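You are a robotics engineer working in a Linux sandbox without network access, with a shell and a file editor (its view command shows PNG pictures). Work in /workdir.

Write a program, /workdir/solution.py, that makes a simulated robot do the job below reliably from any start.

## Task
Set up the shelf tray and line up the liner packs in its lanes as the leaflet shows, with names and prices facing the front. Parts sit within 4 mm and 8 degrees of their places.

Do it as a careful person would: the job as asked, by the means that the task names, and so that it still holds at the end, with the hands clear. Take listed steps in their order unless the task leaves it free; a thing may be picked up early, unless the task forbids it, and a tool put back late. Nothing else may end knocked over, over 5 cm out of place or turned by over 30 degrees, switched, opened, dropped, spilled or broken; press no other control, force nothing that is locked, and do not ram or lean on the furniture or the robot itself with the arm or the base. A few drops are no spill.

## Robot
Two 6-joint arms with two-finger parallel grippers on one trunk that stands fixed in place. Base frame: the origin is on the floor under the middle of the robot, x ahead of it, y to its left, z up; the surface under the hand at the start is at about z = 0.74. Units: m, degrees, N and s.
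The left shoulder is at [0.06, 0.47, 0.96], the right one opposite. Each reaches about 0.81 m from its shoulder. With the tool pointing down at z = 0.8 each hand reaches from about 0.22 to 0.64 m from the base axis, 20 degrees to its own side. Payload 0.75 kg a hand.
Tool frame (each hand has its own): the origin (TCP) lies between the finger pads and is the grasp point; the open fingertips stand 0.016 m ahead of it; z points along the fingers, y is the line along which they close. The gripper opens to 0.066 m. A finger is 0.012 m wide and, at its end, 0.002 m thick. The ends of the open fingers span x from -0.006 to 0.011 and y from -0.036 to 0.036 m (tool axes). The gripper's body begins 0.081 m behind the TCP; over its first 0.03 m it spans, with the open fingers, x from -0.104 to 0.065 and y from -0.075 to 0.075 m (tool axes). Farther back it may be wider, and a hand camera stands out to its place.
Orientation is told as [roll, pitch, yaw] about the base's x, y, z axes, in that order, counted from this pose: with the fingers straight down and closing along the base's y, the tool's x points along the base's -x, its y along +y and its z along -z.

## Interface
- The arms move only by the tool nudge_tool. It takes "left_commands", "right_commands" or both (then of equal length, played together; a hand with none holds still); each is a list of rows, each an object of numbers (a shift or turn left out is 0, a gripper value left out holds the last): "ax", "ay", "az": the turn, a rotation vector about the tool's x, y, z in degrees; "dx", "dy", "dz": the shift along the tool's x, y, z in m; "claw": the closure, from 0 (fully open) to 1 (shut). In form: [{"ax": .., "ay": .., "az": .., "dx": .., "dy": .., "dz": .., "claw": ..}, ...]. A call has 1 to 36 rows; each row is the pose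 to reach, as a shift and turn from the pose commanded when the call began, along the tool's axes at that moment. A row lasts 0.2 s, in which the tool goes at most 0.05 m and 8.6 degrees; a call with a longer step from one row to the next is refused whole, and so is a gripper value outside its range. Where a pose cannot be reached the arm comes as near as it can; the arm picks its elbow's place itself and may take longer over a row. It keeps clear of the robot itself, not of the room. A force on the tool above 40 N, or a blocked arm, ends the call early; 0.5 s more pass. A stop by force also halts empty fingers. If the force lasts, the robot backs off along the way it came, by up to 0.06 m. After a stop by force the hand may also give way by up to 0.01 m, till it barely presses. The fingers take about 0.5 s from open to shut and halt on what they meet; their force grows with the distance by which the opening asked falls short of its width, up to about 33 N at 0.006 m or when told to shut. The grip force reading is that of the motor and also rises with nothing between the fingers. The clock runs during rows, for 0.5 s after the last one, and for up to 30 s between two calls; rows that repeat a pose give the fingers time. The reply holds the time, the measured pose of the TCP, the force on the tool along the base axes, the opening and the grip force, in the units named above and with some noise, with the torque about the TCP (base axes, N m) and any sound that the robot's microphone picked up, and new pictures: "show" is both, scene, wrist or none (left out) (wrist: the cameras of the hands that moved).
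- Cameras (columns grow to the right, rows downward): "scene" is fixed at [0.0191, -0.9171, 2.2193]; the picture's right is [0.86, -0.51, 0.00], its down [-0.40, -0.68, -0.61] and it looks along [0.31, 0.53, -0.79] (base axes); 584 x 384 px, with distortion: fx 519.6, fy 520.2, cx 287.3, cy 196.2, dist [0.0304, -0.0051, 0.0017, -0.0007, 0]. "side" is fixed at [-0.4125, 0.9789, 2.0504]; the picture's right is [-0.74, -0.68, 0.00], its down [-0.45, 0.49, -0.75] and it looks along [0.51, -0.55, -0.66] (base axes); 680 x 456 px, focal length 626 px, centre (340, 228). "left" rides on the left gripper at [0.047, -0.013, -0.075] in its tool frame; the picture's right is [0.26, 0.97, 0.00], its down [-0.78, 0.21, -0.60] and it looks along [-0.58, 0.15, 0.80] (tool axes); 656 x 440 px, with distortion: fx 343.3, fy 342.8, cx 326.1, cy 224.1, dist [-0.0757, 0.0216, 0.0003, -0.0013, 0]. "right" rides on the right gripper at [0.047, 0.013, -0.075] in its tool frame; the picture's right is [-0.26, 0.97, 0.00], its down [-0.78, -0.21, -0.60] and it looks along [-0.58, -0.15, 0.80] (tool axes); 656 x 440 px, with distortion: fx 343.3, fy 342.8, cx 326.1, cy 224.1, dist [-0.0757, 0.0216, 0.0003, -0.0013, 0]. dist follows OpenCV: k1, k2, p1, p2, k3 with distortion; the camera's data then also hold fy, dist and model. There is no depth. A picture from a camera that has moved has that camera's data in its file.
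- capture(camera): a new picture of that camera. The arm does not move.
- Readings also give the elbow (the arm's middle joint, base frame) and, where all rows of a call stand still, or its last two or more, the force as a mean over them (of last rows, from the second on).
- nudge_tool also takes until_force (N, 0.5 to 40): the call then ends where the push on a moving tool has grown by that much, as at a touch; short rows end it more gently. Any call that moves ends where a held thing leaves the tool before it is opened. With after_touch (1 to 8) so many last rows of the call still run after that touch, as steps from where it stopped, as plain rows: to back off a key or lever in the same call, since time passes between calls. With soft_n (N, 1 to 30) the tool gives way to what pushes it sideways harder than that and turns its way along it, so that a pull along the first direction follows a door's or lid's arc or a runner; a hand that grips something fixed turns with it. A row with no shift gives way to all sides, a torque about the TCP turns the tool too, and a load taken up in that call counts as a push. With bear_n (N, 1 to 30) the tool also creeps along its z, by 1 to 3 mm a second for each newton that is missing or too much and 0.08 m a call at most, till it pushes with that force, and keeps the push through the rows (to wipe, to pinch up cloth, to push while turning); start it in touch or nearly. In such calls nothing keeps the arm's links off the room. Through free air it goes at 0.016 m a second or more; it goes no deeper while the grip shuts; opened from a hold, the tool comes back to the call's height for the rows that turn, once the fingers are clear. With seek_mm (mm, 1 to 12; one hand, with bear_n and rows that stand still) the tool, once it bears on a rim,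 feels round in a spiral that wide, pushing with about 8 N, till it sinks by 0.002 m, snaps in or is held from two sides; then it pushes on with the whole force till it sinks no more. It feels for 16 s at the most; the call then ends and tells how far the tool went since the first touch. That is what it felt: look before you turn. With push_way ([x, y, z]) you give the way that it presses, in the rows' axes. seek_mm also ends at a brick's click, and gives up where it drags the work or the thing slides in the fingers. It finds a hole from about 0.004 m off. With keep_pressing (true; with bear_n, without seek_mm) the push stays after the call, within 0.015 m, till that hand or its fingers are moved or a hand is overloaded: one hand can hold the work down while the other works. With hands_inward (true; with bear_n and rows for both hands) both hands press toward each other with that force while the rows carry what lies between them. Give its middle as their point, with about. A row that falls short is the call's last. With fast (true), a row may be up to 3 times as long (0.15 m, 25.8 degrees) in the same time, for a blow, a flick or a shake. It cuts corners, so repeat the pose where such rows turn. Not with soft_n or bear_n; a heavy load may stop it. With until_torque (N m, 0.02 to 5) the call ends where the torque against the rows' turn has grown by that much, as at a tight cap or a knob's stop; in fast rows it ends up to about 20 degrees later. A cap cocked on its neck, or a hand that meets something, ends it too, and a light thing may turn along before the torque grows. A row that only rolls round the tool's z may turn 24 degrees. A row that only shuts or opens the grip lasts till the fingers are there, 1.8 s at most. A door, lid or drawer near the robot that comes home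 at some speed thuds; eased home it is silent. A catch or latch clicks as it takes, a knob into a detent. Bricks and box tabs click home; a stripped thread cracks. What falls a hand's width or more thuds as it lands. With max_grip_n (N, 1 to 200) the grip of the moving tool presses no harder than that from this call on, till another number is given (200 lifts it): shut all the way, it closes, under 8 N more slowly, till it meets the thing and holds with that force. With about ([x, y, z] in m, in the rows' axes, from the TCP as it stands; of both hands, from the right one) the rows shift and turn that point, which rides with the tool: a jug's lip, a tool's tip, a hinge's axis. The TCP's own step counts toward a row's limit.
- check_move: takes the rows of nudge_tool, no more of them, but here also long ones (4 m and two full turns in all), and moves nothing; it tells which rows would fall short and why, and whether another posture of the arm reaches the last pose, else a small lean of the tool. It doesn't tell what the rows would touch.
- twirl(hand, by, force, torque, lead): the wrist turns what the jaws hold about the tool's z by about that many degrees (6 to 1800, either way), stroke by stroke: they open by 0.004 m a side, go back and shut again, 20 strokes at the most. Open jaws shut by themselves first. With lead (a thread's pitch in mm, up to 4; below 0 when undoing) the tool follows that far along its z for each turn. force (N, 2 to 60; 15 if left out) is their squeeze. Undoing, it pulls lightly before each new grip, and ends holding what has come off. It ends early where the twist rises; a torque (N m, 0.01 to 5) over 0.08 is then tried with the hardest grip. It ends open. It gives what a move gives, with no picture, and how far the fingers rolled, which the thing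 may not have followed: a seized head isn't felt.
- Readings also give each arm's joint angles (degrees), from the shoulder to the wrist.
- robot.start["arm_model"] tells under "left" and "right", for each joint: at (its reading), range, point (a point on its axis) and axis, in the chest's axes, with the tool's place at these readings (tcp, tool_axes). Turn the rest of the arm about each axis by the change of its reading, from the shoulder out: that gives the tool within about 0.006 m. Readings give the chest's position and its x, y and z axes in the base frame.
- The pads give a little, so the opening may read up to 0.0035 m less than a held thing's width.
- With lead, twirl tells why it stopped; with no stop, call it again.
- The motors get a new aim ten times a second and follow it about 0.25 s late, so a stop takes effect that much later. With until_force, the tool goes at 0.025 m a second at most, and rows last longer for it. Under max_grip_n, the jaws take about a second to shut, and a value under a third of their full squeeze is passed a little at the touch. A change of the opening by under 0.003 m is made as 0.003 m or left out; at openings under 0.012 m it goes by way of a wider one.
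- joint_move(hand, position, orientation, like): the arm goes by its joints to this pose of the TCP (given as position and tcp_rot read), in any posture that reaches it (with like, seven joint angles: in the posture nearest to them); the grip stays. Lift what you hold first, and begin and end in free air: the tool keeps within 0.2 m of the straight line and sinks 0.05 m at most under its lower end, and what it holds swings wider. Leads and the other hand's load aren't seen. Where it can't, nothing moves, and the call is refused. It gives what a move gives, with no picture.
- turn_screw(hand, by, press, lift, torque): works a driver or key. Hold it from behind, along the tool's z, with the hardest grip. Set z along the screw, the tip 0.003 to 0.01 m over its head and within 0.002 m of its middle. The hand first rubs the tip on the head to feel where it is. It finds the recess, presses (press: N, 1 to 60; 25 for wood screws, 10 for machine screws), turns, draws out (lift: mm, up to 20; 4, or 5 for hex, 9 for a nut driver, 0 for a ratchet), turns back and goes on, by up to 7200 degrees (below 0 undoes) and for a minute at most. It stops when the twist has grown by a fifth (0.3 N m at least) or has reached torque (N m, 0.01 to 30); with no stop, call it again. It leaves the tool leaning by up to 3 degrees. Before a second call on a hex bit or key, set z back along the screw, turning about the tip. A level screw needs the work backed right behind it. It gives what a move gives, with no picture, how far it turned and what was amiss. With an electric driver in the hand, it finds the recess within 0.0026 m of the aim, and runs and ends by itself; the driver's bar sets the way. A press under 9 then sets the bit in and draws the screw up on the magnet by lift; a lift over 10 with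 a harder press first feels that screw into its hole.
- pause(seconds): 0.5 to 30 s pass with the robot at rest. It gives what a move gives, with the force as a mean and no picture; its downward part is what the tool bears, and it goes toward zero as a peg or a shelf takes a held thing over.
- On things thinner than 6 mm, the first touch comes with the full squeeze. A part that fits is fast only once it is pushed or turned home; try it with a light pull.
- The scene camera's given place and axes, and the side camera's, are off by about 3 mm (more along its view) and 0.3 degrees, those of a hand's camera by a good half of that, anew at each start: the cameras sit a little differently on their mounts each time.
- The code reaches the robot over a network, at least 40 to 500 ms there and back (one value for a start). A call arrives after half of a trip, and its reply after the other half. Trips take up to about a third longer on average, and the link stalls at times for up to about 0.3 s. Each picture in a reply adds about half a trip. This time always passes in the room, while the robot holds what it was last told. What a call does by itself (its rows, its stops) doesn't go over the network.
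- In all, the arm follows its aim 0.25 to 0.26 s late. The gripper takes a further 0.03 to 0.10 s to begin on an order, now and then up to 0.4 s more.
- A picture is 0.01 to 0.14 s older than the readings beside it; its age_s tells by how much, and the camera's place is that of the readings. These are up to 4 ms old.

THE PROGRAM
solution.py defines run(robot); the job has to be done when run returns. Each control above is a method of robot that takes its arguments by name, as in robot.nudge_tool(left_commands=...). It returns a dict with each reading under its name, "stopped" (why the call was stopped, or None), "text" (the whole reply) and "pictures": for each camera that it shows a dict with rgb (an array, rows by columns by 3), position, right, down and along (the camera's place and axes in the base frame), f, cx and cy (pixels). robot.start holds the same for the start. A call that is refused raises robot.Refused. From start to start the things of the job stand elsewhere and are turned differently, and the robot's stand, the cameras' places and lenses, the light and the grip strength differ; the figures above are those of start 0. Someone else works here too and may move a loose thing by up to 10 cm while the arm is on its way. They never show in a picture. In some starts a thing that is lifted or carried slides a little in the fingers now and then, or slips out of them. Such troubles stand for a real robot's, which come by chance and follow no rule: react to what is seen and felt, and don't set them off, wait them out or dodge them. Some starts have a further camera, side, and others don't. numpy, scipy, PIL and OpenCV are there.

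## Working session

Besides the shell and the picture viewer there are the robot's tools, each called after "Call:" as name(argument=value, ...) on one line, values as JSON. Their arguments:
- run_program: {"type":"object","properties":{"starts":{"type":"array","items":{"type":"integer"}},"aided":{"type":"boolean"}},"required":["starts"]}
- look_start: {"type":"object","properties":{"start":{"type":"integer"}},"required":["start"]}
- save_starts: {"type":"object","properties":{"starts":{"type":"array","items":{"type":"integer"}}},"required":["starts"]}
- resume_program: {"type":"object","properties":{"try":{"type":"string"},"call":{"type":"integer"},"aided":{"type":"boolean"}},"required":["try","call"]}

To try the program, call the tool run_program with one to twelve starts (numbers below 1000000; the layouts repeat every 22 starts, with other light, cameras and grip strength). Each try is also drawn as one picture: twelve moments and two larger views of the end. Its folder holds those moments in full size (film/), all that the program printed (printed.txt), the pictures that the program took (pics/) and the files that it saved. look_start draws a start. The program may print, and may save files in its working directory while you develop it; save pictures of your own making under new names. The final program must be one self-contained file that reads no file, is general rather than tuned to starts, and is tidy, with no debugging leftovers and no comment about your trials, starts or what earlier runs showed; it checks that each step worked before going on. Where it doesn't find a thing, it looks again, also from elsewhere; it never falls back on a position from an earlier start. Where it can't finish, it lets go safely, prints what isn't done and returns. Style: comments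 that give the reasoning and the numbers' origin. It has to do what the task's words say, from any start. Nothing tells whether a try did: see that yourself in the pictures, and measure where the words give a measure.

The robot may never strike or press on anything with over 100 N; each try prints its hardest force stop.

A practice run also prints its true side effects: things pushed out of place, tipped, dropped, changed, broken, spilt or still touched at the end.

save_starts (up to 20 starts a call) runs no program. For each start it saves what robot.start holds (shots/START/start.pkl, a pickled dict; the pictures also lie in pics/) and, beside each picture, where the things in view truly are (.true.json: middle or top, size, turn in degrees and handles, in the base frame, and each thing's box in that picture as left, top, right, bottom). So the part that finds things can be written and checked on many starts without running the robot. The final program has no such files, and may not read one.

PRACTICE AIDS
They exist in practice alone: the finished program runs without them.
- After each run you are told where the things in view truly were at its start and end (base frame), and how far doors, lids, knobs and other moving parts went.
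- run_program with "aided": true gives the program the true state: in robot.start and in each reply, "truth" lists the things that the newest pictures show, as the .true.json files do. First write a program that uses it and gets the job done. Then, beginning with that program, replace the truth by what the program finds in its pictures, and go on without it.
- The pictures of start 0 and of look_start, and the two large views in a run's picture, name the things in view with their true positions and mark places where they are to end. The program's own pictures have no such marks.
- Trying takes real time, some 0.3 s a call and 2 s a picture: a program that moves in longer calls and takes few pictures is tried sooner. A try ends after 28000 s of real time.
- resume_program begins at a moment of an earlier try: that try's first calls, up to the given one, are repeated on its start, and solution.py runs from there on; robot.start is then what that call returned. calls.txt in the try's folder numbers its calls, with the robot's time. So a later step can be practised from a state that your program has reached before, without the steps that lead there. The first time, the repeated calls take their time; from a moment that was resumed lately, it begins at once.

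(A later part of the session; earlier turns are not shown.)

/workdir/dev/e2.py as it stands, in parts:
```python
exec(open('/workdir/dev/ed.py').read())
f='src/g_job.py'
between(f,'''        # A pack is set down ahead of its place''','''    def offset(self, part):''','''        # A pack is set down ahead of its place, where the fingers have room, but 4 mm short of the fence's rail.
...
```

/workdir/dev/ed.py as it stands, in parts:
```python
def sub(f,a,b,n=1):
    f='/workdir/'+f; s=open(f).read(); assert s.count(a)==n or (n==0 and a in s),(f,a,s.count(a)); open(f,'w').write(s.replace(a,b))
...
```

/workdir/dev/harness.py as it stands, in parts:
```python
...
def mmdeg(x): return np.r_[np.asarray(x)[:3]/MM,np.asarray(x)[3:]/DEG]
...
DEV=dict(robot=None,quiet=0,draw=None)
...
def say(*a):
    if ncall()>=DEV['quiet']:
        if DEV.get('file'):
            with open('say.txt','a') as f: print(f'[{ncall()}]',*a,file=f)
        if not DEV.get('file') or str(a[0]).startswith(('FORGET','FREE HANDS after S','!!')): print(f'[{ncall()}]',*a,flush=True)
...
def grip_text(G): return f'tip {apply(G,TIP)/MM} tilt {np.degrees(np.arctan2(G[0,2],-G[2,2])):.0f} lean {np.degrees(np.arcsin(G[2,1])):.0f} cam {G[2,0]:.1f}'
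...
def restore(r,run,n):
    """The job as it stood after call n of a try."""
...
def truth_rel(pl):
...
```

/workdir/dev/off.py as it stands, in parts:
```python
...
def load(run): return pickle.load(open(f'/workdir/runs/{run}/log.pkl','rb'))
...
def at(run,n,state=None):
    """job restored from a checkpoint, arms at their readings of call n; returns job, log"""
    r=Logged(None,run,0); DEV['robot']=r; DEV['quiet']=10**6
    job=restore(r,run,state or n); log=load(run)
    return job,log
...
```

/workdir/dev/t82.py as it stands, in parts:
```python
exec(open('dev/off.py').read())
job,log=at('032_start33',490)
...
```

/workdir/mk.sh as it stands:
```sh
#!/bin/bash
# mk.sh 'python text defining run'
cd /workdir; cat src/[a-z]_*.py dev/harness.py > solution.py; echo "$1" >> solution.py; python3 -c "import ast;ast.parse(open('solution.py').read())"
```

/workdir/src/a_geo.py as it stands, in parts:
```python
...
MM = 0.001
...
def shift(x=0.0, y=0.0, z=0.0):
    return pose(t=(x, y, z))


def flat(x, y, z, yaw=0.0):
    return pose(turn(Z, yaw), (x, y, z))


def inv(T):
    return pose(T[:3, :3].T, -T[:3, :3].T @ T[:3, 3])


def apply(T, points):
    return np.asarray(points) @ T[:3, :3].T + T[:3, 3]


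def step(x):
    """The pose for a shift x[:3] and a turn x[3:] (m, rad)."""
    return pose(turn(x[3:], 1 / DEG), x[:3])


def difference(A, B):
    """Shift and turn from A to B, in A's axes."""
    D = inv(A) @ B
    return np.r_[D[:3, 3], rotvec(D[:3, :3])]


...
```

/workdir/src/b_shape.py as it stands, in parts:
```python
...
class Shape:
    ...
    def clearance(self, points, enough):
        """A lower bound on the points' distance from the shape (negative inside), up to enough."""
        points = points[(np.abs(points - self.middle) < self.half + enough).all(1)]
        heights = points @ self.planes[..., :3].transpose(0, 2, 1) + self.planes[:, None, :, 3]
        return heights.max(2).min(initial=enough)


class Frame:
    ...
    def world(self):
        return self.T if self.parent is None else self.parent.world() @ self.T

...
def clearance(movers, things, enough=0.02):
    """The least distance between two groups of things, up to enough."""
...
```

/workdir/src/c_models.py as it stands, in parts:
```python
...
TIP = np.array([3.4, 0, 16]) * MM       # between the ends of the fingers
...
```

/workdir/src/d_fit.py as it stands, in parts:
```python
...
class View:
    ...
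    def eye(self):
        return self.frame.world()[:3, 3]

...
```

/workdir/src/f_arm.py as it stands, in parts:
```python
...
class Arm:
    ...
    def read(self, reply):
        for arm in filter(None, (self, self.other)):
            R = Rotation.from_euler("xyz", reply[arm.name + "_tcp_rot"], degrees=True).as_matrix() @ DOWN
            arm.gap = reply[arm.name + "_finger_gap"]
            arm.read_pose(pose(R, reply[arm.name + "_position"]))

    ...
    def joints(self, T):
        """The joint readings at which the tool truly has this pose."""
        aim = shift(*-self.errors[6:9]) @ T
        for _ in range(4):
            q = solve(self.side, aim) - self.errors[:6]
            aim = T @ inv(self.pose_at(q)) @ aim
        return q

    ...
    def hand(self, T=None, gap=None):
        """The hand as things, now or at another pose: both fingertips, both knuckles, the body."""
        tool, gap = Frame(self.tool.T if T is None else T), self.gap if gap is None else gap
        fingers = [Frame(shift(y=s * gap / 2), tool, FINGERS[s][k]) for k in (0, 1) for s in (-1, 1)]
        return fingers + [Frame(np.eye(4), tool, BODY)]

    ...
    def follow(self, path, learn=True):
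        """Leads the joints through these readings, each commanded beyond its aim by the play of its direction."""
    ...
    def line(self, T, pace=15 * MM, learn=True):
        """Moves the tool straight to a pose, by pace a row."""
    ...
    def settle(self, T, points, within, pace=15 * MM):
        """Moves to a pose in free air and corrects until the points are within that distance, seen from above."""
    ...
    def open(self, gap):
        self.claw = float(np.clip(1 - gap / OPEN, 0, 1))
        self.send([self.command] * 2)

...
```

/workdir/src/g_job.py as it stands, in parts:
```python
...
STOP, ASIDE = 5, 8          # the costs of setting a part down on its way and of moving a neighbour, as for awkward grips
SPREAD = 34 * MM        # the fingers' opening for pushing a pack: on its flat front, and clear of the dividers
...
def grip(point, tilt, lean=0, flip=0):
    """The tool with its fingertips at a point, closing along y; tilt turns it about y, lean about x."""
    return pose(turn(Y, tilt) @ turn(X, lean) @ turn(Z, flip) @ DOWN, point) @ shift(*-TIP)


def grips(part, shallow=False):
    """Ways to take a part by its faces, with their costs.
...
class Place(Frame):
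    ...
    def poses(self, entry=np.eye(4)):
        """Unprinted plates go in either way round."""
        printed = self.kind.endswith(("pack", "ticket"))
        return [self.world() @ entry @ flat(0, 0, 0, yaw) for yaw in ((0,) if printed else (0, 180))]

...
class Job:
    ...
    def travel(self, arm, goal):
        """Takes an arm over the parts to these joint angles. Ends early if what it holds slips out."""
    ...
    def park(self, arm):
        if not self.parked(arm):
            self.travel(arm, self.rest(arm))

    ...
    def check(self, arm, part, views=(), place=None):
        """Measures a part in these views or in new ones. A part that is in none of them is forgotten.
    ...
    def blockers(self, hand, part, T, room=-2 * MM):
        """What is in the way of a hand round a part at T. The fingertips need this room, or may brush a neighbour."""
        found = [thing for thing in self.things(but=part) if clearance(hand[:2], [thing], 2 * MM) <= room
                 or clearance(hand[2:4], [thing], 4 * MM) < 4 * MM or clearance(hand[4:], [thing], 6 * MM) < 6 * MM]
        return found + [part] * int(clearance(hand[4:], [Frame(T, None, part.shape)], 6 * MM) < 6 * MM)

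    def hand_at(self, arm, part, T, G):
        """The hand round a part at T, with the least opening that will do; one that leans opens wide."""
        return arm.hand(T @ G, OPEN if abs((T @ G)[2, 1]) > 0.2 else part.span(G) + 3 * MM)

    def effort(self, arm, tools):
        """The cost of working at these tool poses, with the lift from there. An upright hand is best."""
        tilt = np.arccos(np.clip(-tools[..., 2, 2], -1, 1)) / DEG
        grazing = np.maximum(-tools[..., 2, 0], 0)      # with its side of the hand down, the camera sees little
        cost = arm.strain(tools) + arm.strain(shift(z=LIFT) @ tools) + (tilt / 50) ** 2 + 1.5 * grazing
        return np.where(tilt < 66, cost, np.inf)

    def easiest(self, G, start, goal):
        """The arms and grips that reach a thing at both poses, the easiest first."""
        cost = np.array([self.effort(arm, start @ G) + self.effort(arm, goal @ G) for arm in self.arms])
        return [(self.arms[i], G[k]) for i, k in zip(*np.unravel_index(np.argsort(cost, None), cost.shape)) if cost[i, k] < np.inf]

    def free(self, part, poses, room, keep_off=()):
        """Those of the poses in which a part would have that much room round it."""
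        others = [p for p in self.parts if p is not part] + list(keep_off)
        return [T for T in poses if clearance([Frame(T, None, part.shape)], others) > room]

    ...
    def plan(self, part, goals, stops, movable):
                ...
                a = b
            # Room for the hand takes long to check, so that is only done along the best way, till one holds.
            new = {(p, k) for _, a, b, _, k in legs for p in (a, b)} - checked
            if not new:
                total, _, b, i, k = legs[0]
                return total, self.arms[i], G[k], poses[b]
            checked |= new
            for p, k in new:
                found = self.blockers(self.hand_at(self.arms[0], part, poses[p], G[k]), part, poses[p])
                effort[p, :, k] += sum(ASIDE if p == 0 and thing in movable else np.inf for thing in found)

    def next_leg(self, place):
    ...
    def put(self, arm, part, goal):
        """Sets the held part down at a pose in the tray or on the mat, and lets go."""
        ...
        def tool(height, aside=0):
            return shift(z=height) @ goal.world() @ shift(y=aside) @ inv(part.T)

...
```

View /workdir/v/a.png

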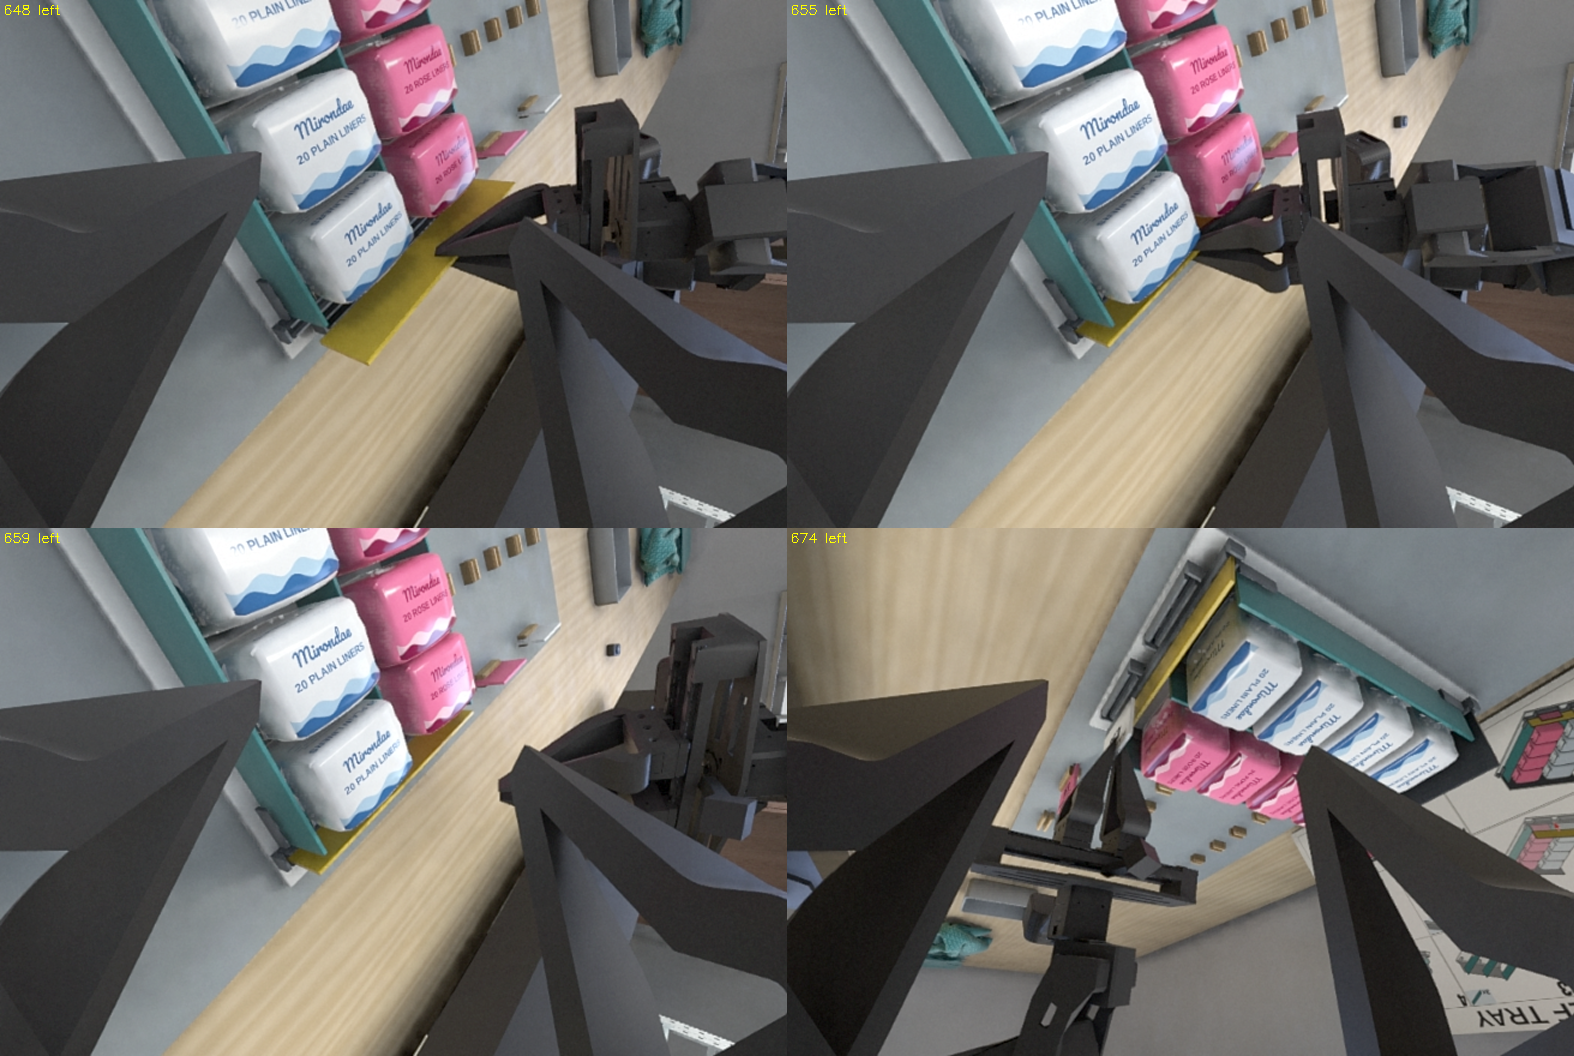

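```bash
cd /workdir && cat > dev/t84.py <<'EOF'
exec(open('dev/off.py').read())
for run,n in (('032_start36',632),):
    job,log=at(run,n)
    pl=job.places[12]; f=[p for p in job.parts if p.kind=='fence'][0]
    packs=[p for p in job.parts if p.is_pack]
    for p in job.places[4:12]: p.part.put(p.world(),job.tray)
    G,cost=grips(f)
    rows=[]
    for T in pl.poses(pl.entry):
      for arm in job.arms:
        e=job.effort(arm,T@G)+job.effort(arm,f.world()@G)+cost
        for k in np.where(e<4)[0]:
            h=arm.hand(T@G[k],6*MM)
            rows.append((e[k],arm.name,grip_text(G[k]),round(clearance(h[:2],packs)/MM,1),round(clearance(h[2:4],packs)/MM,1),len(job.blockers(job.hand_at(arm,f,T,G[k]),f,T))))
    for r in sorted(rows)[:45]: print('%.2f'%r[0],*r[1:])
EOF
python3 dev/t84.py
```

```text
1.20 right tip [ 0.  0. 24.] tilt 24 lean -0 cam 0.4 0.4 10.2 0
1.28 right tip [-57.6   0.   24. ] tilt 6 lean 0 cam -0.1 2.5 20.0 0
1.38 right tip [-28.8   0.   24. ] tilt 18 lean 0 cam -0.3 1.2 16.1 0
1.42 right tip [-28.8   0.   24. ] tilt 24 lean -0 cam 0.4 0.4 10.2 0
1.47 right tip [-57.6   0.   24. ] tilt 12 lean 0 cam -0.2 2.0 18.8 0
1.48 right tip [-28.8   0.   24. ] tilt 12 lean 0 cam -0.2 2.0 18.8 0
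1.48 right tip [-28.8   0.   24. ] tilt 18 lean -0 cam 0.3 1.2 14.2 0
1.64 right tip [-76.8   0.   24. ] tilt 6 lean 0 cam -0.1 3.0 20.0 0
1.68 right tip [-76.8   0.   24. ] tilt 0 lean 0 cam 0.0 2.9 20.0 0
1.69 right tip [-57.6   0.   24. ] tilt 18 lean -0 cam 0.3 1.2 14.2 0
1.78 right tip [ 0.  0. 24.] tilt 24 lean 0 cam -0.4 0.3 13.1 0
1.88 right tip [28.8  0.  24. ] tilt 30 lean -0 cam 0.5 0.8 7.4 0
1.93 right tip [-57.6   0.   24. ] tilt 18 lean 0 cam -0.3 1.2 16.1 0
2.03 right tip [-76.8   0.   24. ] tilt 12 lean 0 cam -0.2 3.4 19.1 0
2.15 right tip [-76.8   0.   24. ] tilt 18 lean -0 cam 0.3 3.5 19.0 0
2.17 right tip [ 0.  0. 24.] tilt 30 lean -0 cam 0.5 -0.6 7.4 0
2.23 right tip [ 0.  0. 24.] tilt 18 lean -0 cam 0.3 1.2 14.2 0
2.25 right tip [-28.8   0.   24. ] tilt 24 lean 0 cam -0.4 0.3 13.1 0
2.27 right tip [-57.6   0.   24. ] tilt 24 lean -0 cam 0.4 0.7 14.4 0
2.31 right tip [-57.6   0.   24. ] tilt 12 lean -0 cam 0.2 2.0 16.3 0
2.34 right tip [-28.8   0.   24. ] tilt 12 lean -0 cam 0.2 2.0 16.3 0
2.48 right tip [ 0.  0. 24.] tilt 18 lean 0 cam -0.3 1.2 16.1 0
2.58 right tip [-76.8   0.   24. ] tilt 18 lean 0 cam -0.3 3.5 18.3 0
2.62 right tip [-76.8   0.   24. ] tilt 12 lean -0 cam 0.2 3.4 19.3 0
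2.99 right tip [28.8  0.  24. ] tilt 24 lean -0 cam 0.4 1.0 10.2 0
3.01 right tip [-57.6   0.   24. ] tilt 6 lean -0 cam 0.1 2.7 19.6 0
3.03 right tip [-28.8   0.   24. ] tilt 30 lean -0 cam 0.5 -0.6 7.4 0
3.08 right tip [28.8  0.  24. ] tilt 30 lean 0 cam -0.5 0.8 9.4 0
3.10 right tip [-76.8   0.   24. ] tilt 24 lean -0 cam 0.4 3.7 19.7 0
3.22 right tip [-57.6   0.   24. ] tilt 24 lean 0 cam -0.4 0.7 13.1 0
3.28 right tip [-76.8   0.   24. ] tilt 6 lean -0 cam 0.1 3.1 20.0 0
3.38 right tip [ 0.  0. 24.] tilt 30 lean 0 cam -0.5 -0.7 9.4 0
3.80 right tip [57.6  0.  24. ] tilt 36 lean -0 cam 0.6 -1.7 3.7 5
```

```bash
cd /workdir && cat dev/ed.py && ls runs/032_start36/states && python3 - <<'EOF'
exec(open('dev/ed.py').read())
sub('src/g_job.py','''        """Those of the poses in which a part would have that much room round it."""
        others = [p for p in self.parts if p is not part] + list(keep_off)''','''        """Those of the poses in which a pack would have that much room to other packs, or a plate to plates."""
        others = [p for p in self.parts if p is not part and p.is_pack == part.is_pack] + list(keep_off)''')
sub('src/g_job.py','''                found = self.blockers(self.hand_at(self.arms[0], part, poses[p], G[k]), part, poses[p])
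                effort[p, :, k] += sum(ASIDE if p == 0 and thing in movable else np.inf for thing in found)
''','''                hand = self.hand_at(self.arms[0], part, poses[p], G[k])
                found = self.blockers(hand, part, poses[p])
                effort[p, :, k] += sum(ASIDE if p == 0 and thing in movable else np.inf for thing in found)
                packs = [thing for thing in self.parts if thing.is_pack and thing is not part and thing not in found]
                effort[p, :, k] += 0.5 * (2.5 - clearance(hand[:2], packs, 2.5 * MM) / MM)      # a brush shifts a pack
''')
EOF
cat > dev/x1.py <<'EOF'
def draggers(pack):
    return np.array([flat(0, 0, 62 * MM, 90 + yaw) @ grip((0, 0, 0), -tilt, 0, flip)
                     for yaw, tilt, flip in itertools.product((0, -20, 20, -40, 40), range(0, 49, 8), (0, 180))])
def top_drag(job, part, goal, press=5*MM):
    way = difference(np.eye(4), inv(part.world()) @ goal)
    arm, G = job.easiest(draggers(part), part.world(), goal)[0]
    say('drag', arm.name, grip_text(G), 'want', mmdeg(way), 'press', press/MM)
    job.park(arm.other)
    arm.open(SPREAD)
    T = part.world() @ G
    job.travel(arm, arm.joints(shift(z=0.03) @ T))
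    arm.settle(shift(z=0.008) @ T, TIP[None], 1.5*MM, pace=8*MM)
    def tell(w): say('   ', w, (inv(part.world()) @ np.r_[apply(arm.tool.T, TIP), 1])[:3]/MM, DEV['robot'].last[arm.name+'_force'])
    tell('above')
    move = goal @ inv(part.world())
    start = shift(z=-8*MM - press) @ arm.tool.T
    path = [arm.joints(T) for T in (shift(z=8*MM) @ start, shift(z=4*MM) @ start, start, start)]
    path += [arm.joints(start @ step(difference(start, move @ start) * s)) for s in (0.25, 0.5, 0.75, 1, 1)]
    path += [arm.joints(shift(z=z*MM) @ move @ start) for z in (2, 4, 6, 9, 14)]
    arm.follow(np.array(path), learn=False)
    tell('after')
    arm.line(shift(z=0.02) @ arm.tool.T)
    before = part.world()
    part.put(goal, job.tray)
    job.check(arm, part)
    say('  moved', mmdeg(difference(before, part.world())), 'miss', mmdeg(difference(goal, part.world())))
def test(r):
    job = restore(r, '032_start36', 766)
    for k, x, y, a, press in ((11, 0, 0, 0, 5), (11, 2, 4, 0, 3), (11, 0, 0, 0, 7), (10, -3, 3, 3, 5), (10, 0, 0, 0, 5), (9, 3, 3, 0, 5), (9, 0, 0, 0, 5), (4, 3, 3, 0, 5), (4, 0, 0, 0, 5)):
        pl = job.places[k]
        try: top_drag(job, pl.part, pl.world() @ flat(x*MM, y*MM, 0, a), press*MM)
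        except (Stuck, IndexError) as e: say('stuck', e)
        say('  ', truth_rel(pl))
EOF
./mk.sh "$(cat dev/x1.py)
def run(robot): dev_run(robot,test,replay='032_start36',n=0)"
```

```text
def sub(f,a,b,n=1):
    f='/workdir/'+f; s=open(f).read(); assert s.count(a)==n or (n==0 and a in s),(f,a,s.count(a)); open(f,'w').write(s.replace(a,b))
def between(f,a,b,new):
    """replaces from the start of a up to (not including) b; b=None: to the end"""
    f='/workdir/'+f; s=open(f).read(); assert s.count(a)==1,(f,a,s.count(a)); i=s.index(a); j=len(s) if b is None else s.index(b,i+len(a))
    open(f,'w').write(s[:i]+new+s[j:])
142.pkl
229.pkl
257.pkl
280.pkl
317.pkl
352.pkl
388.pkl
433.pkl
466.pkl
504.pkl
542.pkl
579.pkl
599.pkl
632.pkl
659.pkl
68.pkl
713.pkl
737.pkl
766.pkl
796.pkl
824.pkl
86.pkl
886.pkl
917.pkl
```

Call:
resume_program(try="032_start36", call=766, aided=true)

```text
start 36: the program ran to its end; ended at 1987 s after 77 calls; force stops 0; side effects: none; picture: runs/033_start36/film.png
truly, at the start (base frame, m): lane divider middle [0.588, -0.11, 0.769], turned -90.0 degrees; lane divider middle [0.588, -0.16, 0.769], turned -90.0 degrees; lane divider middle [0.588, -0.21, 0.769], turned -90.0 degrees; tall back plate middle [0.588, -0.264, 0.783], turned 0.0 degrees; low front fence middle [0.588, -0.32, 0.767], turned 0.0 degrees; plain liner pack middle [0.658, 0.425, 0.778], turned -86.0 degrees; plain liner pack middle [0.658, 0.215, 0.778], turned -86.0 degrees; plain liner pack middle [0.553, 0.32, 0.778], turned -90.0 degrees; plain liner pack middle [0.448, 0.32, 0.778], turned -93.0 degrees; price ticket middle [0.418, -0.26, 0.766], turned -90.0 degrees; rose liner pack middle [0.639, 0.338, 0.778], turned -174.0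 degrees; rose liner pack middle [0.553, 0.425, 0.778], turned -92.0 degrees; rose liner pack middle [0.543, 0.198, 0.778], turned 169.0 degrees; rose liner pack middle [0.448, 0.215, 0.778], turned -96.0 degrees; price ticket middle [0.418, -0.15, 0.766], turned -90.0 degrees; shelf tray middle [0.55, 0.05, 0.757], turned -90.0 degrees
truly, at the end (base frame, m): lane divider middle [0.56, 0.051, 0.775], turned -90.0 degrees; lane divider middle [0.56, -0.039, 0.775], turned -90.0 degrees; lane divider middle [0.559, 0.138, 0.775], turned -90.0 degrees; tall back plate middle [0.688, 0.05, 0.789], turned 90.0 degrees; low front fence middle [0.431, 0.049, 0.773], turned 90.0 degrees; plain liner pack middle [0.532, 0.093, 0.784], turned -89.0 degrees; plain liner pack middle [0.479, 0.098, 0.784], turned -90.0 degrees; plain liner pack middle [0.588, 0.093, 0.784], turned -89.0 degrees; plain liner pack middle [0.647, 0.094, 0.784], turned -89.0 degrees; price ticket middle [0.415, 0.093, 0.772], turned -90.0 degrees; rose liner pack middle [0.473, 0.004, 0.784], turned -92.0 degrees; rose liner pack middle [0.647, 0.006, 0.784], turned -89.0 degrees; rose liner pack middle [0.532, 0.004, 0.784], turned -89.0 degrees; rose liner pack middle [0.588, 0.006, 0.784], turned -89.0 degrees; price ticket middle [0.416, 0.006, 0.772], turned -90.0 degrees; shelf tray middle [0.552, 0.05, 0.757], turned -90.0 degrees
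[ 0.5 -0.6 -0.2 -0.1  0.   0.5] miss [-0.9 -1.2 -0.4 -0.2 -0.1 -0.9]
[784]    TRUE [1.8 3.6 1. ] yaw -91.0 tilt 0
[784] drag right tip [ 0.  0. 62.] tilt -9 lean -0 cam 0.4 want [-1.  -3.   0.3  0.3  0.1  0.9] press 7.0
[787]     above [-0.7 -0.5 69.4] [0.4, 0.2, -2.4]
[788]     after [-2.2 -3.4 68.2] [12.5, 18.9, -0.8]
[792]   moved [-0.1 -1.1  0.1  0.1 -0.  -1. ] miss [ 0.9  1.8 -0.3 -0.2 -0.1 -1.9]
[792]    TRUE [1.8 1.6 1. ] yaw -92.0 tilt 0
[792] drag left tip [ 0.  0. 62.] tilt 16 lean -0 cam 0.6 want [-3.5  2.9  0.   0.1  0.1  3.2] press 5.0
[798]     above [-0.4 -0.5 70.7] [-9.1, 12.4, -1.3]
[799]     after [-2.2  4.1 74.6] [8.4, -10.6, -1.5]
[803]   moved [-0.3  2.  -0.1 -0.1  0.1  1.4] miss [ 3.1 -1.1 -0.1 -0.2  0.  -1.8]
[803]    TRUE [ 0.8 -1.6  1. ] yaw -90.0 tilt 0
[803] drag left tip [ 0.  0. 62.] tilt 16 lean -0 cam 0.6 want [ 0.1 -1.6  0.4  0.2 -0.  -1.1] press 5.0
[806]     above [-0.6 -0.2 68.2] [-3.0, 6.5, -2.3]
[807]     after [-0.3  0.1 69.5] [3.1, -1.7, -2.3]
[811]   moved [ 0.8  0.4 -0.2 -0.  -0.1 -0.3] miss [ 0.6  2.  -0.6 -0.2 -0.1  0.8]
[811]    TRUE [1.8 1.4 1. ] yaw -89.0 tilt 0
[811] drag left tip [ 0.  0. 62.] tilt 21 lean -0 cam 0.7 want [ 2.9  4.  -0.2  0.1  0.  -1.1] press 5.0
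[814]     above [ 0.6 -0.4 70.2] [-7.6, 7.8, 0.1]
[815]     after [ 4.3  4.9 73. ] [0.1, -0.1, -1.5]
[819]   moved [-0.1 -0.3 -0.7 -0.  -0.1 -0.2] miss [-2.8 -4.4 -0.5 -0.1 -0.1  0.9]
[819]    TRUE [-0.2 -1.8  1. ] yaw -89.0 tilt 0
[819] drag left tip [ 0.  0. 62.] tilt 21 lean -0 cam 0.7 want [ 0.1  1.1  0.8  0.1  0.1 -0.8] press 5.0
[822]     above [-0.1  0.6 70.1] [-8.8, 11.9, -0.5]
[823]     after [-0.7  3.7 73.8] [10.1, -12.4, -2.0]
[827]   moved [0.1 0.3 0.1 0.  0.  0.2] miss [ 0.1 -0.8 -0.6 -0.1 -0.1  1. ]
[827]    TRUE [-0.2 -1.8  1. ] yaw -89.0 tilt 0
[827] drag left tip [-0.  0. 62.] tilt 0 lean -0 cam 0.7 want [ 3.1  4.   0.1  0.1  0.  -1. ] press 5.0
[830]     above [-0.5 -0.4 70. ] [-1.5, 3.5, -2.5]
[831]     after [ 1.7  4.9 73.1] [-3.7, 3.5, -1.7]
[835]   moved [-0.6 -0.3 -1.4 -0.1 -0.  -0. ] miss [-3.6 -4.3 -1.5 -0.2 -0.1  1. ]
[835]    TRUE [ 0.2 -2.   1. ] yaw -89.0 tilt 0
[835] drag left tip [-0.  0. 62.] tilt 0 lean -0 cam 0.7 want [ 0.4  1.3  1.3  0.3  0.1 -0.9] press 5.0
[838]     above [-0.1 -0.7 69.8] [-10.0, 8.7, -0.7]
[839]     after [-0.5  1.  71.6] [4.2, -3.3, -1.0]
[843]   moved [ 0.2  0.2  0.   0.1 -0.  -0.1] miss [-0.2 -1.1 -1.3 -0.2 -0.1  0.9]
[843]    TRUE [ 0.2 -2.   1. ] yaw -89.0 tilt 0
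calls 843 time 1986.3 cpu 4
```

```bash
cd /workdir && head -12 runs/033_start36/printed.txt; python3 - <<'EOF'
import pickle,numpy as np
log=pickle.load(open('runs/033_start36/log.pkl','rb'))
for k in range(760,len(log)):
    n,kw,r=log[k]
    if n=='capture': print(k,kw['camera'],[(t['name'][:4],(np.array(t['centre'])*1000).round().astype(int).tolist()[:2],t['yaw']) for t in r['truth'] if 'pack' in t['name'] and t['centre'][0]<0.55])
EOF
```

```text
[766] drag right tip [ 0.  0. 62.] tilt -9 lean -0 cam 0.4 want [-1.6 -6.1  0.5  0.2  0.   2.3] press 5.0
[771]     above [ 0.3  0.1 69.2] [4.8, 6.5, -0.8]
[772]     after [-1.1 -5.7 71.6] [-2.1, -1.5, -2.1]
[776]   moved [-0.8 -3.   0.3  0.  -0.1  0.7] miss [ 0.9  3.1 -0.2 -0.1 -0.1 -1.6]
[776]    TRUE [0.8 3.6 1. ] yaw -91.0 tilt 0
[776] drag right tip [ 0.  0. 62.] tilt -9 lean -0 cam 0.4 want [1.4 0.6 0.2 0.1 0.1 1.4] press 3.0
[779]     above [-0.2 -0.4 70.5] [-4.5, -7.8, -1.5]
[780]     after [ 0.3 -1.  74.4] [2.1, 3.1, -2.0]
[784]   moved [ 0.5 -0.6 -0.2 -0.1  0.   0.5] miss [-0.9 -1.2 -0.4 -0.2 -0.1 -0.9]
[784]    TRUE [1.8 3.6 1. ] yaw -91.0 tilt 0
[784] drag right tip [ 0.  0. 62.] tilt -9 lean -0 cam 0.4 want [-1.  -3.   0.3  0.3  0.1  0.9] press 7.0
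[787]     above [-0.7 -0.5 69.4] [0.4, 0.2, -2.4]
760 left [('plai', [529, 93], -89.0), ('plai', [470, 93], -89.0), ('rose', [477, 3], -92.0), ('rose', [529, 5], -90.0)]
762 left [('plai', [529, 93], -89.0), ('plai', [470, 93], -89.0), ('rose', [477, 3], -92.0), ('rose', [529, 5], -90.0)]
764 left [('plai', [529, 93], -89.0), ('plai', [470, 93], -89.0), ('rose', [477, 3], -92.0), ('rose', [529, 5], -90.0)]
766 left [('plai', [529, 93], -89.0), ('plai', [470, 93], -89.0), ('rose', [477, 3], -92.0), ('rose', [529, 5], -90.0)]
776 right [('plai', [529, 93], -89.0), ('plai', [470, 93], -89.0), ('rose', [475, 5], -91.0), ('rose', [529, 5], -90.0)]
784 right [('plai', [529, 93], -89.0), ('plai', [470, 93], -89.0), ('rose', [475, 4], -91.0), ('rose', [529, 5], -90.0)]
792 right [('plai', [529, 93], -89.0), ('plai', [470, 93], -89.0), ('rose', [473, 4], -92.0), ('rose', [529, 5], -90.0)]
803 left [('plai', [529, 93], -89.0), ('plai', [470, 93], -89.0), ('rose', [473, 4], -92.0), ('rose', [531, 5], -89.0)]
811 left [('plai', [529, 93], -89.0), ('plai', [470, 93], -89.0), ('rose', [473, 4], -92.0), ('rose', [532, 4], -89.0)]
819 left [('plai', [529, 93], -89.0), ('plai', [475, 94], -89.0), ('rose', [473, 4], -92.0), ('rose', [532, 4], -89.0)]
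827 left [('plai', [529, 93], -89.0), ('plai', [476, 95], -88.0), ('rose', [473, 4], -92.0), ('rose', [532, 4], -89.0)]
835 left [('plai', [532, 93], -89.0), ('plai', [478, 95], -89.0), ('rose', [473, 4], -92.0), ('rose', [532, 4], -89.0)]
843 left [('plai', [532, 93], -89.0), ('plai', [479, 98], -90.0), ('rose', [473, 4], -92.0), ('rose', [532, 4], -89.0)]
```

```bash
cd /workdir && python3 - <<'EOF'
exec(open('dev/ed.py').read())
sub('dev/x1.py',"    arm, G = job.easiest(draggers(part), part.world(), goal)[0]\n","    arm, G = next((arm, G) for arm, G in job.easiest(draggers(part), part.world(), goal) if not job.blockers(arm.hand(shift(z=-4*MM) @ part.world() @ G, SPREAD), part, part.world()))\n")
sub('dev/x1.py',"((11, 0, 0, 0, 5), (11, 2, 4, 0, 3), (11, 0, 0, 0, 7), (10, -3, 3, 3, 5), (10, 0, 0, 0, 5), (9, 3, 3, 0, 5), (9, 0, 0, 0, 5), (4, 3, 3, 0, 5), (4, 0, 0, 0, 5))","((11, 0, -3, 0, 8), (11, 0, 4, 0, 12), (11, 0, -3, 0, 12), (10, -3, 4, 0, 8), (10, 3, -3, 0, 12), (9, 3, 4, 0, 8), (9, 0, -3, 0, 12), (4, 3, 4, 0, 8), (4, 0, -3, 0, 12), (8, 0, 6, 0, 8), (8, 0, -3, 0, 8))")
sub('dev/x1.py',"for z in (2, 4, 6, 9, 14)]","for z in np.r_[np.arange(2, press/MM + 4, 3), press/MM + 9]]")
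sub('dev/x1.py',"(shift(z=8*MM) @ start, shift(z=4*MM) @ start, start, start)","(shift(z=press+3*MM) @ start, shift(z=press/2) @ start, start, start)")
sub('dev/x1.py',"(Stuck, IndexError)","(Stuck, StopIteration)")
EOF
./mk.sh "$(cat dev/x1.py)
def run(robot): dev_run(robot,test,replay='032_start36',n=0,file=1)"
```

```text
(no output)
```

Call:
resume_program(try="032_start36", call=766, aided=true)

```text
start 36: the program ran to its end; ended at 2021 s after 79 calls; force stops 0; side effects: none; picture: runs/034_start36/film.png
truly, at the start (base frame, m): lane divider middle [0.588, -0.11, 0.769], turned -90.0 degrees; lane divider middle [0.588, -0.16, 0.769], turned -90.0 degrees; lane divider middle [0.588, -0.21, 0.769], turned -90.0 degrees; tall back plate middle [0.588, -0.264, 0.783], turned 0.0 degrees; low front fence middle [0.588, -0.32, 0.767], turned 0.0 degrees; plain liner pack middle [0.658, 0.425, 0.778], turned -86.0 degrees; plain liner pack middle [0.658, 0.215, 0.778], turned -86.0 degrees; plain liner pack middle [0.553, 0.32, 0.778], turned -90.0 degrees; plain liner pack middle [0.448, 0.32, 0.778], turned -93.0 degrees; price ticket middle [0.418, -0.26, 0.766], turned -90.0 degrees; rose liner pack middle [0.639, 0.338, 0.778], turned -174.0 degrees; rose liner pack middle [0.553, 0.425, 0.778], turned -92.0 degrees; rose liner pack middle [0.543, 0.198, 0.778], turned 169.0 degrees; rose liner pack middle [0.448, 0.215, 0.778], turned -96.0 degrees; price ticket middle [0.418, -0.15, 0.766], turned -90.0 degrees; shelf tray middle [0.55, 0.05, 0.757], turned -90.0 degrees
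truly, at the end (base frame, m): lane divider middle [0.56, 0.05, 0.775], turned -90.0 degrees; lane divider middle [0.56, -0.039, 0.775], turned -90.0 degrees; lane divider middle [0.559, 0.138, 0.775], turned -90.0 degrees; tall back plate middle [0.688, 0.05, 0.789], turned 90.0 degrees; low front fence middle [0.431, 0.049, 0.773], turned 90.0 degrees; plain liner pack middle [0.529, 0.093, 0.784], turned -89.0 degrees; plain liner pack middle [0.47, 0.093, 0.784], turned -89.0 degrees; plain liner pack middle [0.588, 0.093, 0.784], turned -89.0 degrees; plain liner pack middle [0.649, 0.093, 0.784], turned -90.0 degrees; price ticket middle [0.415, 0.093, 0.772], turned -90.0 degrees; rose liner pack middle [0.471, 0.005, 0.784], turned -93.0 degrees; rose liner pack middle [0.647, 0.006, 0.784], turned -89.0 degrees; rose liner pack middle [0.533, 0.003, 0.784], turned -90.0 degrees; rose liner pack middle [0.588, 0.006, 0.784], turned -89.0 degrees; price ticket middle [0.416, 0.006, 0.772], turned -90.0 degrees; shelf tray middle [0.552, 0.05, 0.757], turned -90.0 degrees
calls 845 time 2021.0 cpu 5
```

```bash
cd /workdir && cat runs/034_start36/say.txt | cut -c1-150
```

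```text
[766] drag right tip [ 0.  0. 62.] tilt -9 lean -0 cam 0.4 want [-1.5 -9.1  0.5  0.2  0.   2.3] press 8.0
[771]     above [ 0.1  0.8 69.4] [-3.0, -5.2, -2.1]
[772]     after [-2. -9. 71.] [3.4, 5.2, -1.4]
[776]   moved [-1.5 -6.   0.2  0.  -0.1 -0.7] miss [ 0.1  3.1 -0.3 -0.1 -0.1 -2.9]
[776]    TRUE [0.8 0.6 1. ] yaw -93.0 tilt 0
[776] drag right tip [ 0.  0. 62.] tilt -9 lean -0 cam 0.4 want [0.2 3.8 0.2 0.1 0.1 2.7] press 12.0
[779]     above [-0.3  0.  70.3] [-4.2, -6.1, -2.5]
[780]     after [-0.5  2.3 70.7] [-9.4, -10.8, -3.5]
[784]   moved [-3.   4.6  0.1 -0.  -0.1  1.2] miss [-3.2  1.  -0.1 -0.2 -0.2 -1.6]
[784]    TRUE [-2.2  5.6  1. ] yaw -92.0 tilt 0
[784] drag right tip [ 0.  0. 62.] tilt -9 lean -0 cam 0.4 want [ 3.1 -7.9  0.   0.2  0.2  1.5] press 12.0
[787]     above [-0.6  0.1 69.9] [4.4, 7.8, -1.4]
[788]     after [ 2.3 -6.8 70.9] [11.7, 17.3, 0.3]
[792]   moved [ 3.8 -5.7 -0.1  0.   0.1 -1.8] miss [ 0.8  2.2 -0.1 -0.2 -0.1 -3.3]
[792]    TRUE [ 0.8 -0.4  1. ] yaw -93.0 tilt 0
[792] drag left tip [ 0.  0. 62.] tilt 16 lean -0 cam 0.6 want [-3.5  3.9  0.   0.1  0.1  0.2] press 8.0
[798]     above [-0.7 -0.4 68.3] [-5.3, 6.6, -2.4]
[799]     after [-3.2  4.6 70.8] [9.2, -10.8, -1.8]
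[803]   moved [-1.1  4.1 -0.2  0.  -0.2 -0.6] miss [ 2.4  0.2 -0.2 -0.1 -0.2 -0.8]
[803]    TRUE [0.8 3.4 1. ] yaw -91.0 tilt 0
[803] drag left tip [ 0.  0. 62.] tilt 16 lean -0 cam 0.6 want [ 3.2 -6.7  0.1  0.1  0.2  1. ] press 12.0
[806]     above [-0.3  0.4 70.4] [-5.1, 7.2, -2.0]
[807]     after [ 2.6 -4.2 73. ] [-1.9, 4.0, -1.2]
[811]   moved [ 2.5 -1.1 -0.2 -0.2  0.2  1.2] miss [-0.6  5.6 -0.2 -0.3 -0.   0.1]
[811]    TRUE [2.8 2.4 1. ] yaw -90.0 tilt 0
[811] drag left tip [-0.  0. 62.] tilt 21 lean 0 cam -0.7 want [ 2.9  5.  -0.2  0.1  0.  -1.1] press 8.0
[815]     above [-0.4 -0.1 70.5] [-8.9, 12.9, 0.1]
[816]     after [ 3.6  5.6 74.4] [0.6, -1.7, -1.1]
[820]   moved [ 0.1 -0.4 -0.3 -0.1 -0.2 -0.5] miss [-2.7 -5.4 -0.1 -0.1 -0.2  0.5]
[820]    TRUE [-0.2 -1.8  1. ] yaw -89.0 tilt 0
[820] drag left tip [-0.  0. 62.] tilt 21 lean 0 cam -0.7 want [ 0.2 -1.9  0.1  0.1  0.2 -0.6] press 12.0
[823]     above [-0.   0.  69.7] [4.8, -6.0, -1.4]
[824]     after [-0.8 -0.8 70. ] [8.7, -10.2, -3.1]
[828]   moved [-0.2 -0.3  0.  -0.1  0.2  0.1] miss [-0.5  1.6 -0.1 -0.2 -0.1  0.7]
[828]    TRUE [-0.2 -1.8  1. ] yaw -89.0 tilt 0
[828] drag left tip [ 0.  0. 62.] tilt 28 lean 0 cam -0.6 want [ 3.1  5.   0.1  0.1  0.  -1. ] press 8.0
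[831]     above [ 0.   0.6 69.3] [18.5, -10.4, -0.7]
[832]     after [ 4.1  6.6 70.3] [4.7, -2.4, -2.1]
[836]   moved [ 2.7  8.1 -0.8 -0.1 -0.  -0.2] miss [-0.5  3.1 -1.  -0.2 -0.   0.7]
[836]    TRUE [3.2 5.  1. ] yaw -89.0 tilt 0
[836] drag left tip [ 0.  0. 62.] tilt 28 lean 0 cam -0.6 want [-3.5 -9.6  0.7  0.3  0.  -0.6] press 12.0
[840]     above [ 0.9 -0.2 71.1] [6.9, -3.9, 0.3]
[841]     after [-3.  -8.5 74.2] [18.1, -10.0, -0.7]
[845]   moved [-2.2 -5.4  0.2  0.   0.  -0.3] miss [ 1.2  4.2 -0.5 -0.2 -0.   0.3]
[845]    TRUE [ 1.2 -0.   1. ] yaw -90.0 tilt 0
[845] stuck 
[845]    TRUE [-0.2 -2.   1. ] yaw -89.0 tilt 0
[845] stuck 
[845]    TRUE [-0.2 -2.   1. ] yaw -89.0 tilt 0
```

```bash
cd /workdir && f(){ awk -v a=$2 -v b=$3 '{n=substr($1,2,length($1)-2)+0; if(n>=a && n<=b) print}' runs/$1/say.txt | cut -c1-170; }; f 032_start25 700 830; echo; f 032_start32 205 240; echo; f 032_start26 440 660 | grep -v "fit "
```

```text
[707] DONE rose pack [ 1.  -0.3  0.2  0.  -0.  -0.1] TRUE [ 0.8 -0.4  1. ] yaw -89.0 tilt 0 t 1841.0
[726] INSPECT back plate True [ 0.5 -1.6  0.1  2.4 -0.  -0.1] TRUE [-1.  -1.9  0.5] yaw 90.0 tilt 0
[726] INSPECT divider True [ 0.9 -0.1  0.2 -0.3  0.1  0.2] TRUE [ 0.  -0.4  0.5] yaw -90.0 tilt 0
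[726] INSPECT divider True [ 0.8 -0.1 -0.2  0.3  0.1  0. ] TRUE [0.  0.  0.5] yaw -90.0 tilt 0
[726] INSPECT divider True [ 0.6 -0.5 -0.4  0.4 -0.  -0.1] TRUE [0.  0.4 0.5] yaw -90.0 tilt 0
[726] INSPECT plain pack True [ 0.4  0.3  0.3  0.   0.  -0.2] TRUE [ 0.2 -0.   1. ] yaw -90.0 tilt 0
[726] INSPECT plain pack True [ 0.9  0.3  0.2 -0.   0.   0.1] TRUE [ 1.2 -0.8  1. ] yaw -89.0 tilt 0
[726] INSPECT plain pack True [ 0.5  0.6  0.4 -0.1 -0.1 -0.1] TRUE [0.2 0.4 1. ] yaw -90.0 tilt 0
[726] INSPECT plain pack True [ 0.3  0.8  0.7 -0.2  0.   0.1] TRUE [0.2 0.6 1. ] yaw -89.0 tilt 0
[726] INSPECT rose pack True [-1.  -0.4  0.1 -0.1  0.   0.5] TRUE [-1.2 -1.   1. ] yaw -89.0 tilt 0
[726] INSPECT rose pack True [ 2.   0.6  0.1 -0.   0.   0.1] TRUE [1.8 0.2 1. ] yaw -90.0 tilt 0
[726] INSPECT rose pack True [ 0.1  1.  -0.   0.  -0.   0.1] TRUE [0.8 1.4 1. ] yaw -89.0 tilt 0
[726] INSPECT rose pack True [ 0.6 -0.3  0.2 -0.  -0.   0.2] TRUE [ 0.8 -0.4  1. ] yaw -89.0 tilt 0
[739]     fit tray BAD 0.58 n=102 moved [-0.1  0.8  0.  -0.  -0.   0.3] sd [0.2 0.3 0.4 0.1 0.1 0.1]
[745] !! stopped: stopped in row 5 (left hand): the force on the tool passed its limit at 40 N (the readings are from after the 
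[749] tray off goal by [-7.5 -1.   0.  -0.  -0.   0. ]
[767]     fit tray BAD 0.49 n=19 moved [ 0.1 -0.1 -0.   0.  -0.   0. ] sd [0.4 0.6 0.4 0.1 0.1 0.2]
[770] !! stopped: stopped in row 4 (left hand): the force on the tool passed its limit at 40 N (the readings are from after the 
[774]     fit tray BAD 0.41 n=28 moved [ 0.2  0.1 -0.   0.   0.  -0. ] sd [0.3 0.7 0.4 0.1 0.1 0.1]
[774] tray off goal by [-6.6  0.1 -0.1 -0.  -0.  -0. ]
[784]     fit tray BAD 0.40 n=17 moved [-0.1 -0.1 -0.   0.   0.  -0. ] sd [0.5 0.9 0.4 0.1 0.1 0.2]
[790]     fit tray BAD 0.41 n=19 moved [ 0.1 -0.1 -0.   0.  -0.  -0. ] sd [0.4 0.7 0.4 0.1 0.1 0.2]
[791] !! stopped: stopped in row 4 (left hand): the force on the tool passed its limit at 40 N (the readings are from after the 
[795] tray off goal by [-6.1 -0.  -0.  -0.  -0.  -0. ]
[795] grasp R fence[589,-373,748,0] tip [-28.8   0.   24. ] tilt 0 lean 0 cam 0.0
[811]  put at [-122.     0.     8.5] tip [-30.6   0.   22.1] tilt -0 lean -0 cam 0.0
[822]     fit fence BAD 0.00 n=0 moved [0. 0. 0. 0. 0. 0.] sd [2.2 1.3 2.3 1.2 2.  0.5]
[822]     fit fence BAD 0.00 n=0 moved [0. 0. 0. 0. 0. 0.] sd [ 7.5  1.3  8.1  1.2 10.   0.5]
[822]    measure l False fence[425,-2,754,90] held true-est [-2.3  1.9 -0.1] yaw 90.0 tilt 6
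[826]   released fence[423,-3,754,90] true-est [-1.7  2.7  0.5] yaw 90.0 tilt 5
[826] DONE fence [-0.3  2.1  0.2 -0.7 -0.   0.1] TRUE [-0.  -1.   0.5] yaw 90.0 tilt 5 t 2104.1
[826] grasp R plain ticket[419,-313,748,-90] tip [ 0.  0. 22.] tilt -18 lean 0 cam 0.3

[209]  put at [7.9 0.  5.5] tip [-36.1   0.   22.4] tilt 36 lean -0 cam 0.6
[220] !! stopped: stopped in row 11 (right hand): the force on the tool passed its limit at 40 N (the readings are from after th
[225]   released divider[432,45,753,0] true-est [4.9 6.3 0.5] yaw -90.0 tilt 0
[225] DONE divider [ 1.  -0.1  0.1  0.3  0.1  0. ] TRUE [0.  0.  0.5] yaw -90.0 tilt 0 t 640.9
[225] grasp R divider[582,-216,748,0] tip [-36.8   0.   22. ] tilt 0 lean 0 cam 0.0
[238]  put at [  8.  -88.4   5.5] tip [-36.9   0.   23. ] tilt -0 lean 0 cam 0.0

[441]  put at [ 85.  -44.2   5.5] tip [-0.4 -0.  38.6] tilt 36 lean 0 cam -0.6
[443]    measure l False rose pack[506,6,839,-90] held true-est [  8.5   8.8 -15.4] yaw -89.0 tilt 0
[455]    measure l False rose pack[507,4,842,-90] held true-est [  8.1   9.  -15.3] yaw -90.0 tilt 1
[463]    measure l False rose pack[506,4,839,-90] held true-est [  8.    9.  -15.3] yaw -90.0 tilt 2
[474]    measure l False rose pack[508,6,840,-90] held true-est [  7.9   8.4 -14.8] yaw -90.0 tilt 2
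[487]    measure l False rose pack[507,5,837,-90] held true-est [  8.4   9.  -14.6] yaw -90.0 tilt 1
[498]    measure l False rose pack[506,6,835,-90] held true-est [  7.5   8.9 -14.4] yaw -89.0 tilt 2
[507] FREE HANDS after Stuck("the rose pack doesn't go down")
[507]  put at [121.9 165.3   0.2] tip [-0.4 -0.  38.6] tilt 36 lean 0 cam -0.6
[509]    measure l False rose pack[542,216,831,-92] held true-est [  8.5   7.9 -14.6] yaw -92.0 tilt 2
[518]    measure l False rose pack[542,214,833,-92] held true-est [  9.    8.7 -14.2] yaw -92.0 tilt 2
[527]    measure l False rose pack[542,215,833,-92] held true-est [  8.5   9.  -14.1] yaw -92.0 tilt 2
[538]   released rose pack[547,220,748,-91] true-est [9.6 0.4 0.4] yaw -91.0 tilt 0
[538] grasp L rose pack[547,220,748,-91] tip [ 0.  0. 39.] tilt 36 lean 0 cam -0.6
[541]    measure l False rose pack[547,220,748,-91]  true-est [9.6 0.4 0.5] yaw -91.0 tilt 0
[550]  put at [ 85.  -44.2   5.5] tip [-0.6 -0.  38.5] tilt 36 lean 0 cam -0.6
[552]    measure l False rose pack[509,5,839,-90] held true-est [8.2 1.8 0.7] yaw -90.0 tilt 0
[561]   released rose pack[509,6,753,-90] true-est [8.  0.4 1.5] yaw -90.0 tilt 0
[561] push left [ 0.  -9.8  0.  -0.  -0.   0.2] tip [  0.  -30.   29.5] tilt 0 lean 0 cam -0.6
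[573] DONE rose pack [ 0.9 -0.5  0.2 -0.  -0.1 -0.1] TRUE [-0.2 -1.   1. ] yaw -90.0 tilt 0 t 1381.4
[573] grasp L rose pack[438,215,748,-97] tip [ 0.  0. 39.] tilt 24 lean -0 cam 0.4
[583]  put at [ 25.8 -44.2   5.5] tip [ 0.1  0.  40.1] tilt 24 lean 0 cam 0.4
[598]   released rose pack[449,5,754,-90] true-est [7.8 1.  0.9] yaw -89.0 tilt 0
[598] push left [  0.6 -10.3   0.4   0.   -0.1   0.4] tip [  0.  -30.   29.5] tilt 0 lean -0 cam 0.3
[610] DONE rose pack [-0.   0.8  0.3 -0.  -0.   0.9] TRUE [-0.2  0.2  1. ] yaw -89.0 tilt 0 t 1463.6
[610] grasp L rose pack[532,445,748,-37] tip [ 0.  0. 39.] tilt 12 lean -0 cam 0.2
[621] !! stopped: stopped in row 8 (left hand): the held thing left the tool; the commanded pose is now the measured one
[621] FORGET rose pack[533,446,772,-36] held
[621]  put at [-33.4 -44.2   5.5] tip [ 0.3 -0.  39.3] tilt 12 lean -0 cam 0.2
[629] survey -> 15 missing []
[629] grasp L rose pack[532,450,748,-36] tip [ 0.  0. 39.] tilt 12 lean -0 cam 0.2
[641]  put at [-33.4 -44.2   5.5] tip [ 0.  -0.  38.2] tilt 12 lean -0 cam 0.2
[653]   released rose pack[389,4,754,-91] true-est [ 8.8 -0.2  0.8] yaw -91.0 tilt 0
[653] push left [  1.2 -10.9   0.4   0.   -0.1  -0.9] tip [  0.  -30.   29.5] tilt 0 lean -0 cam 0.2
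```

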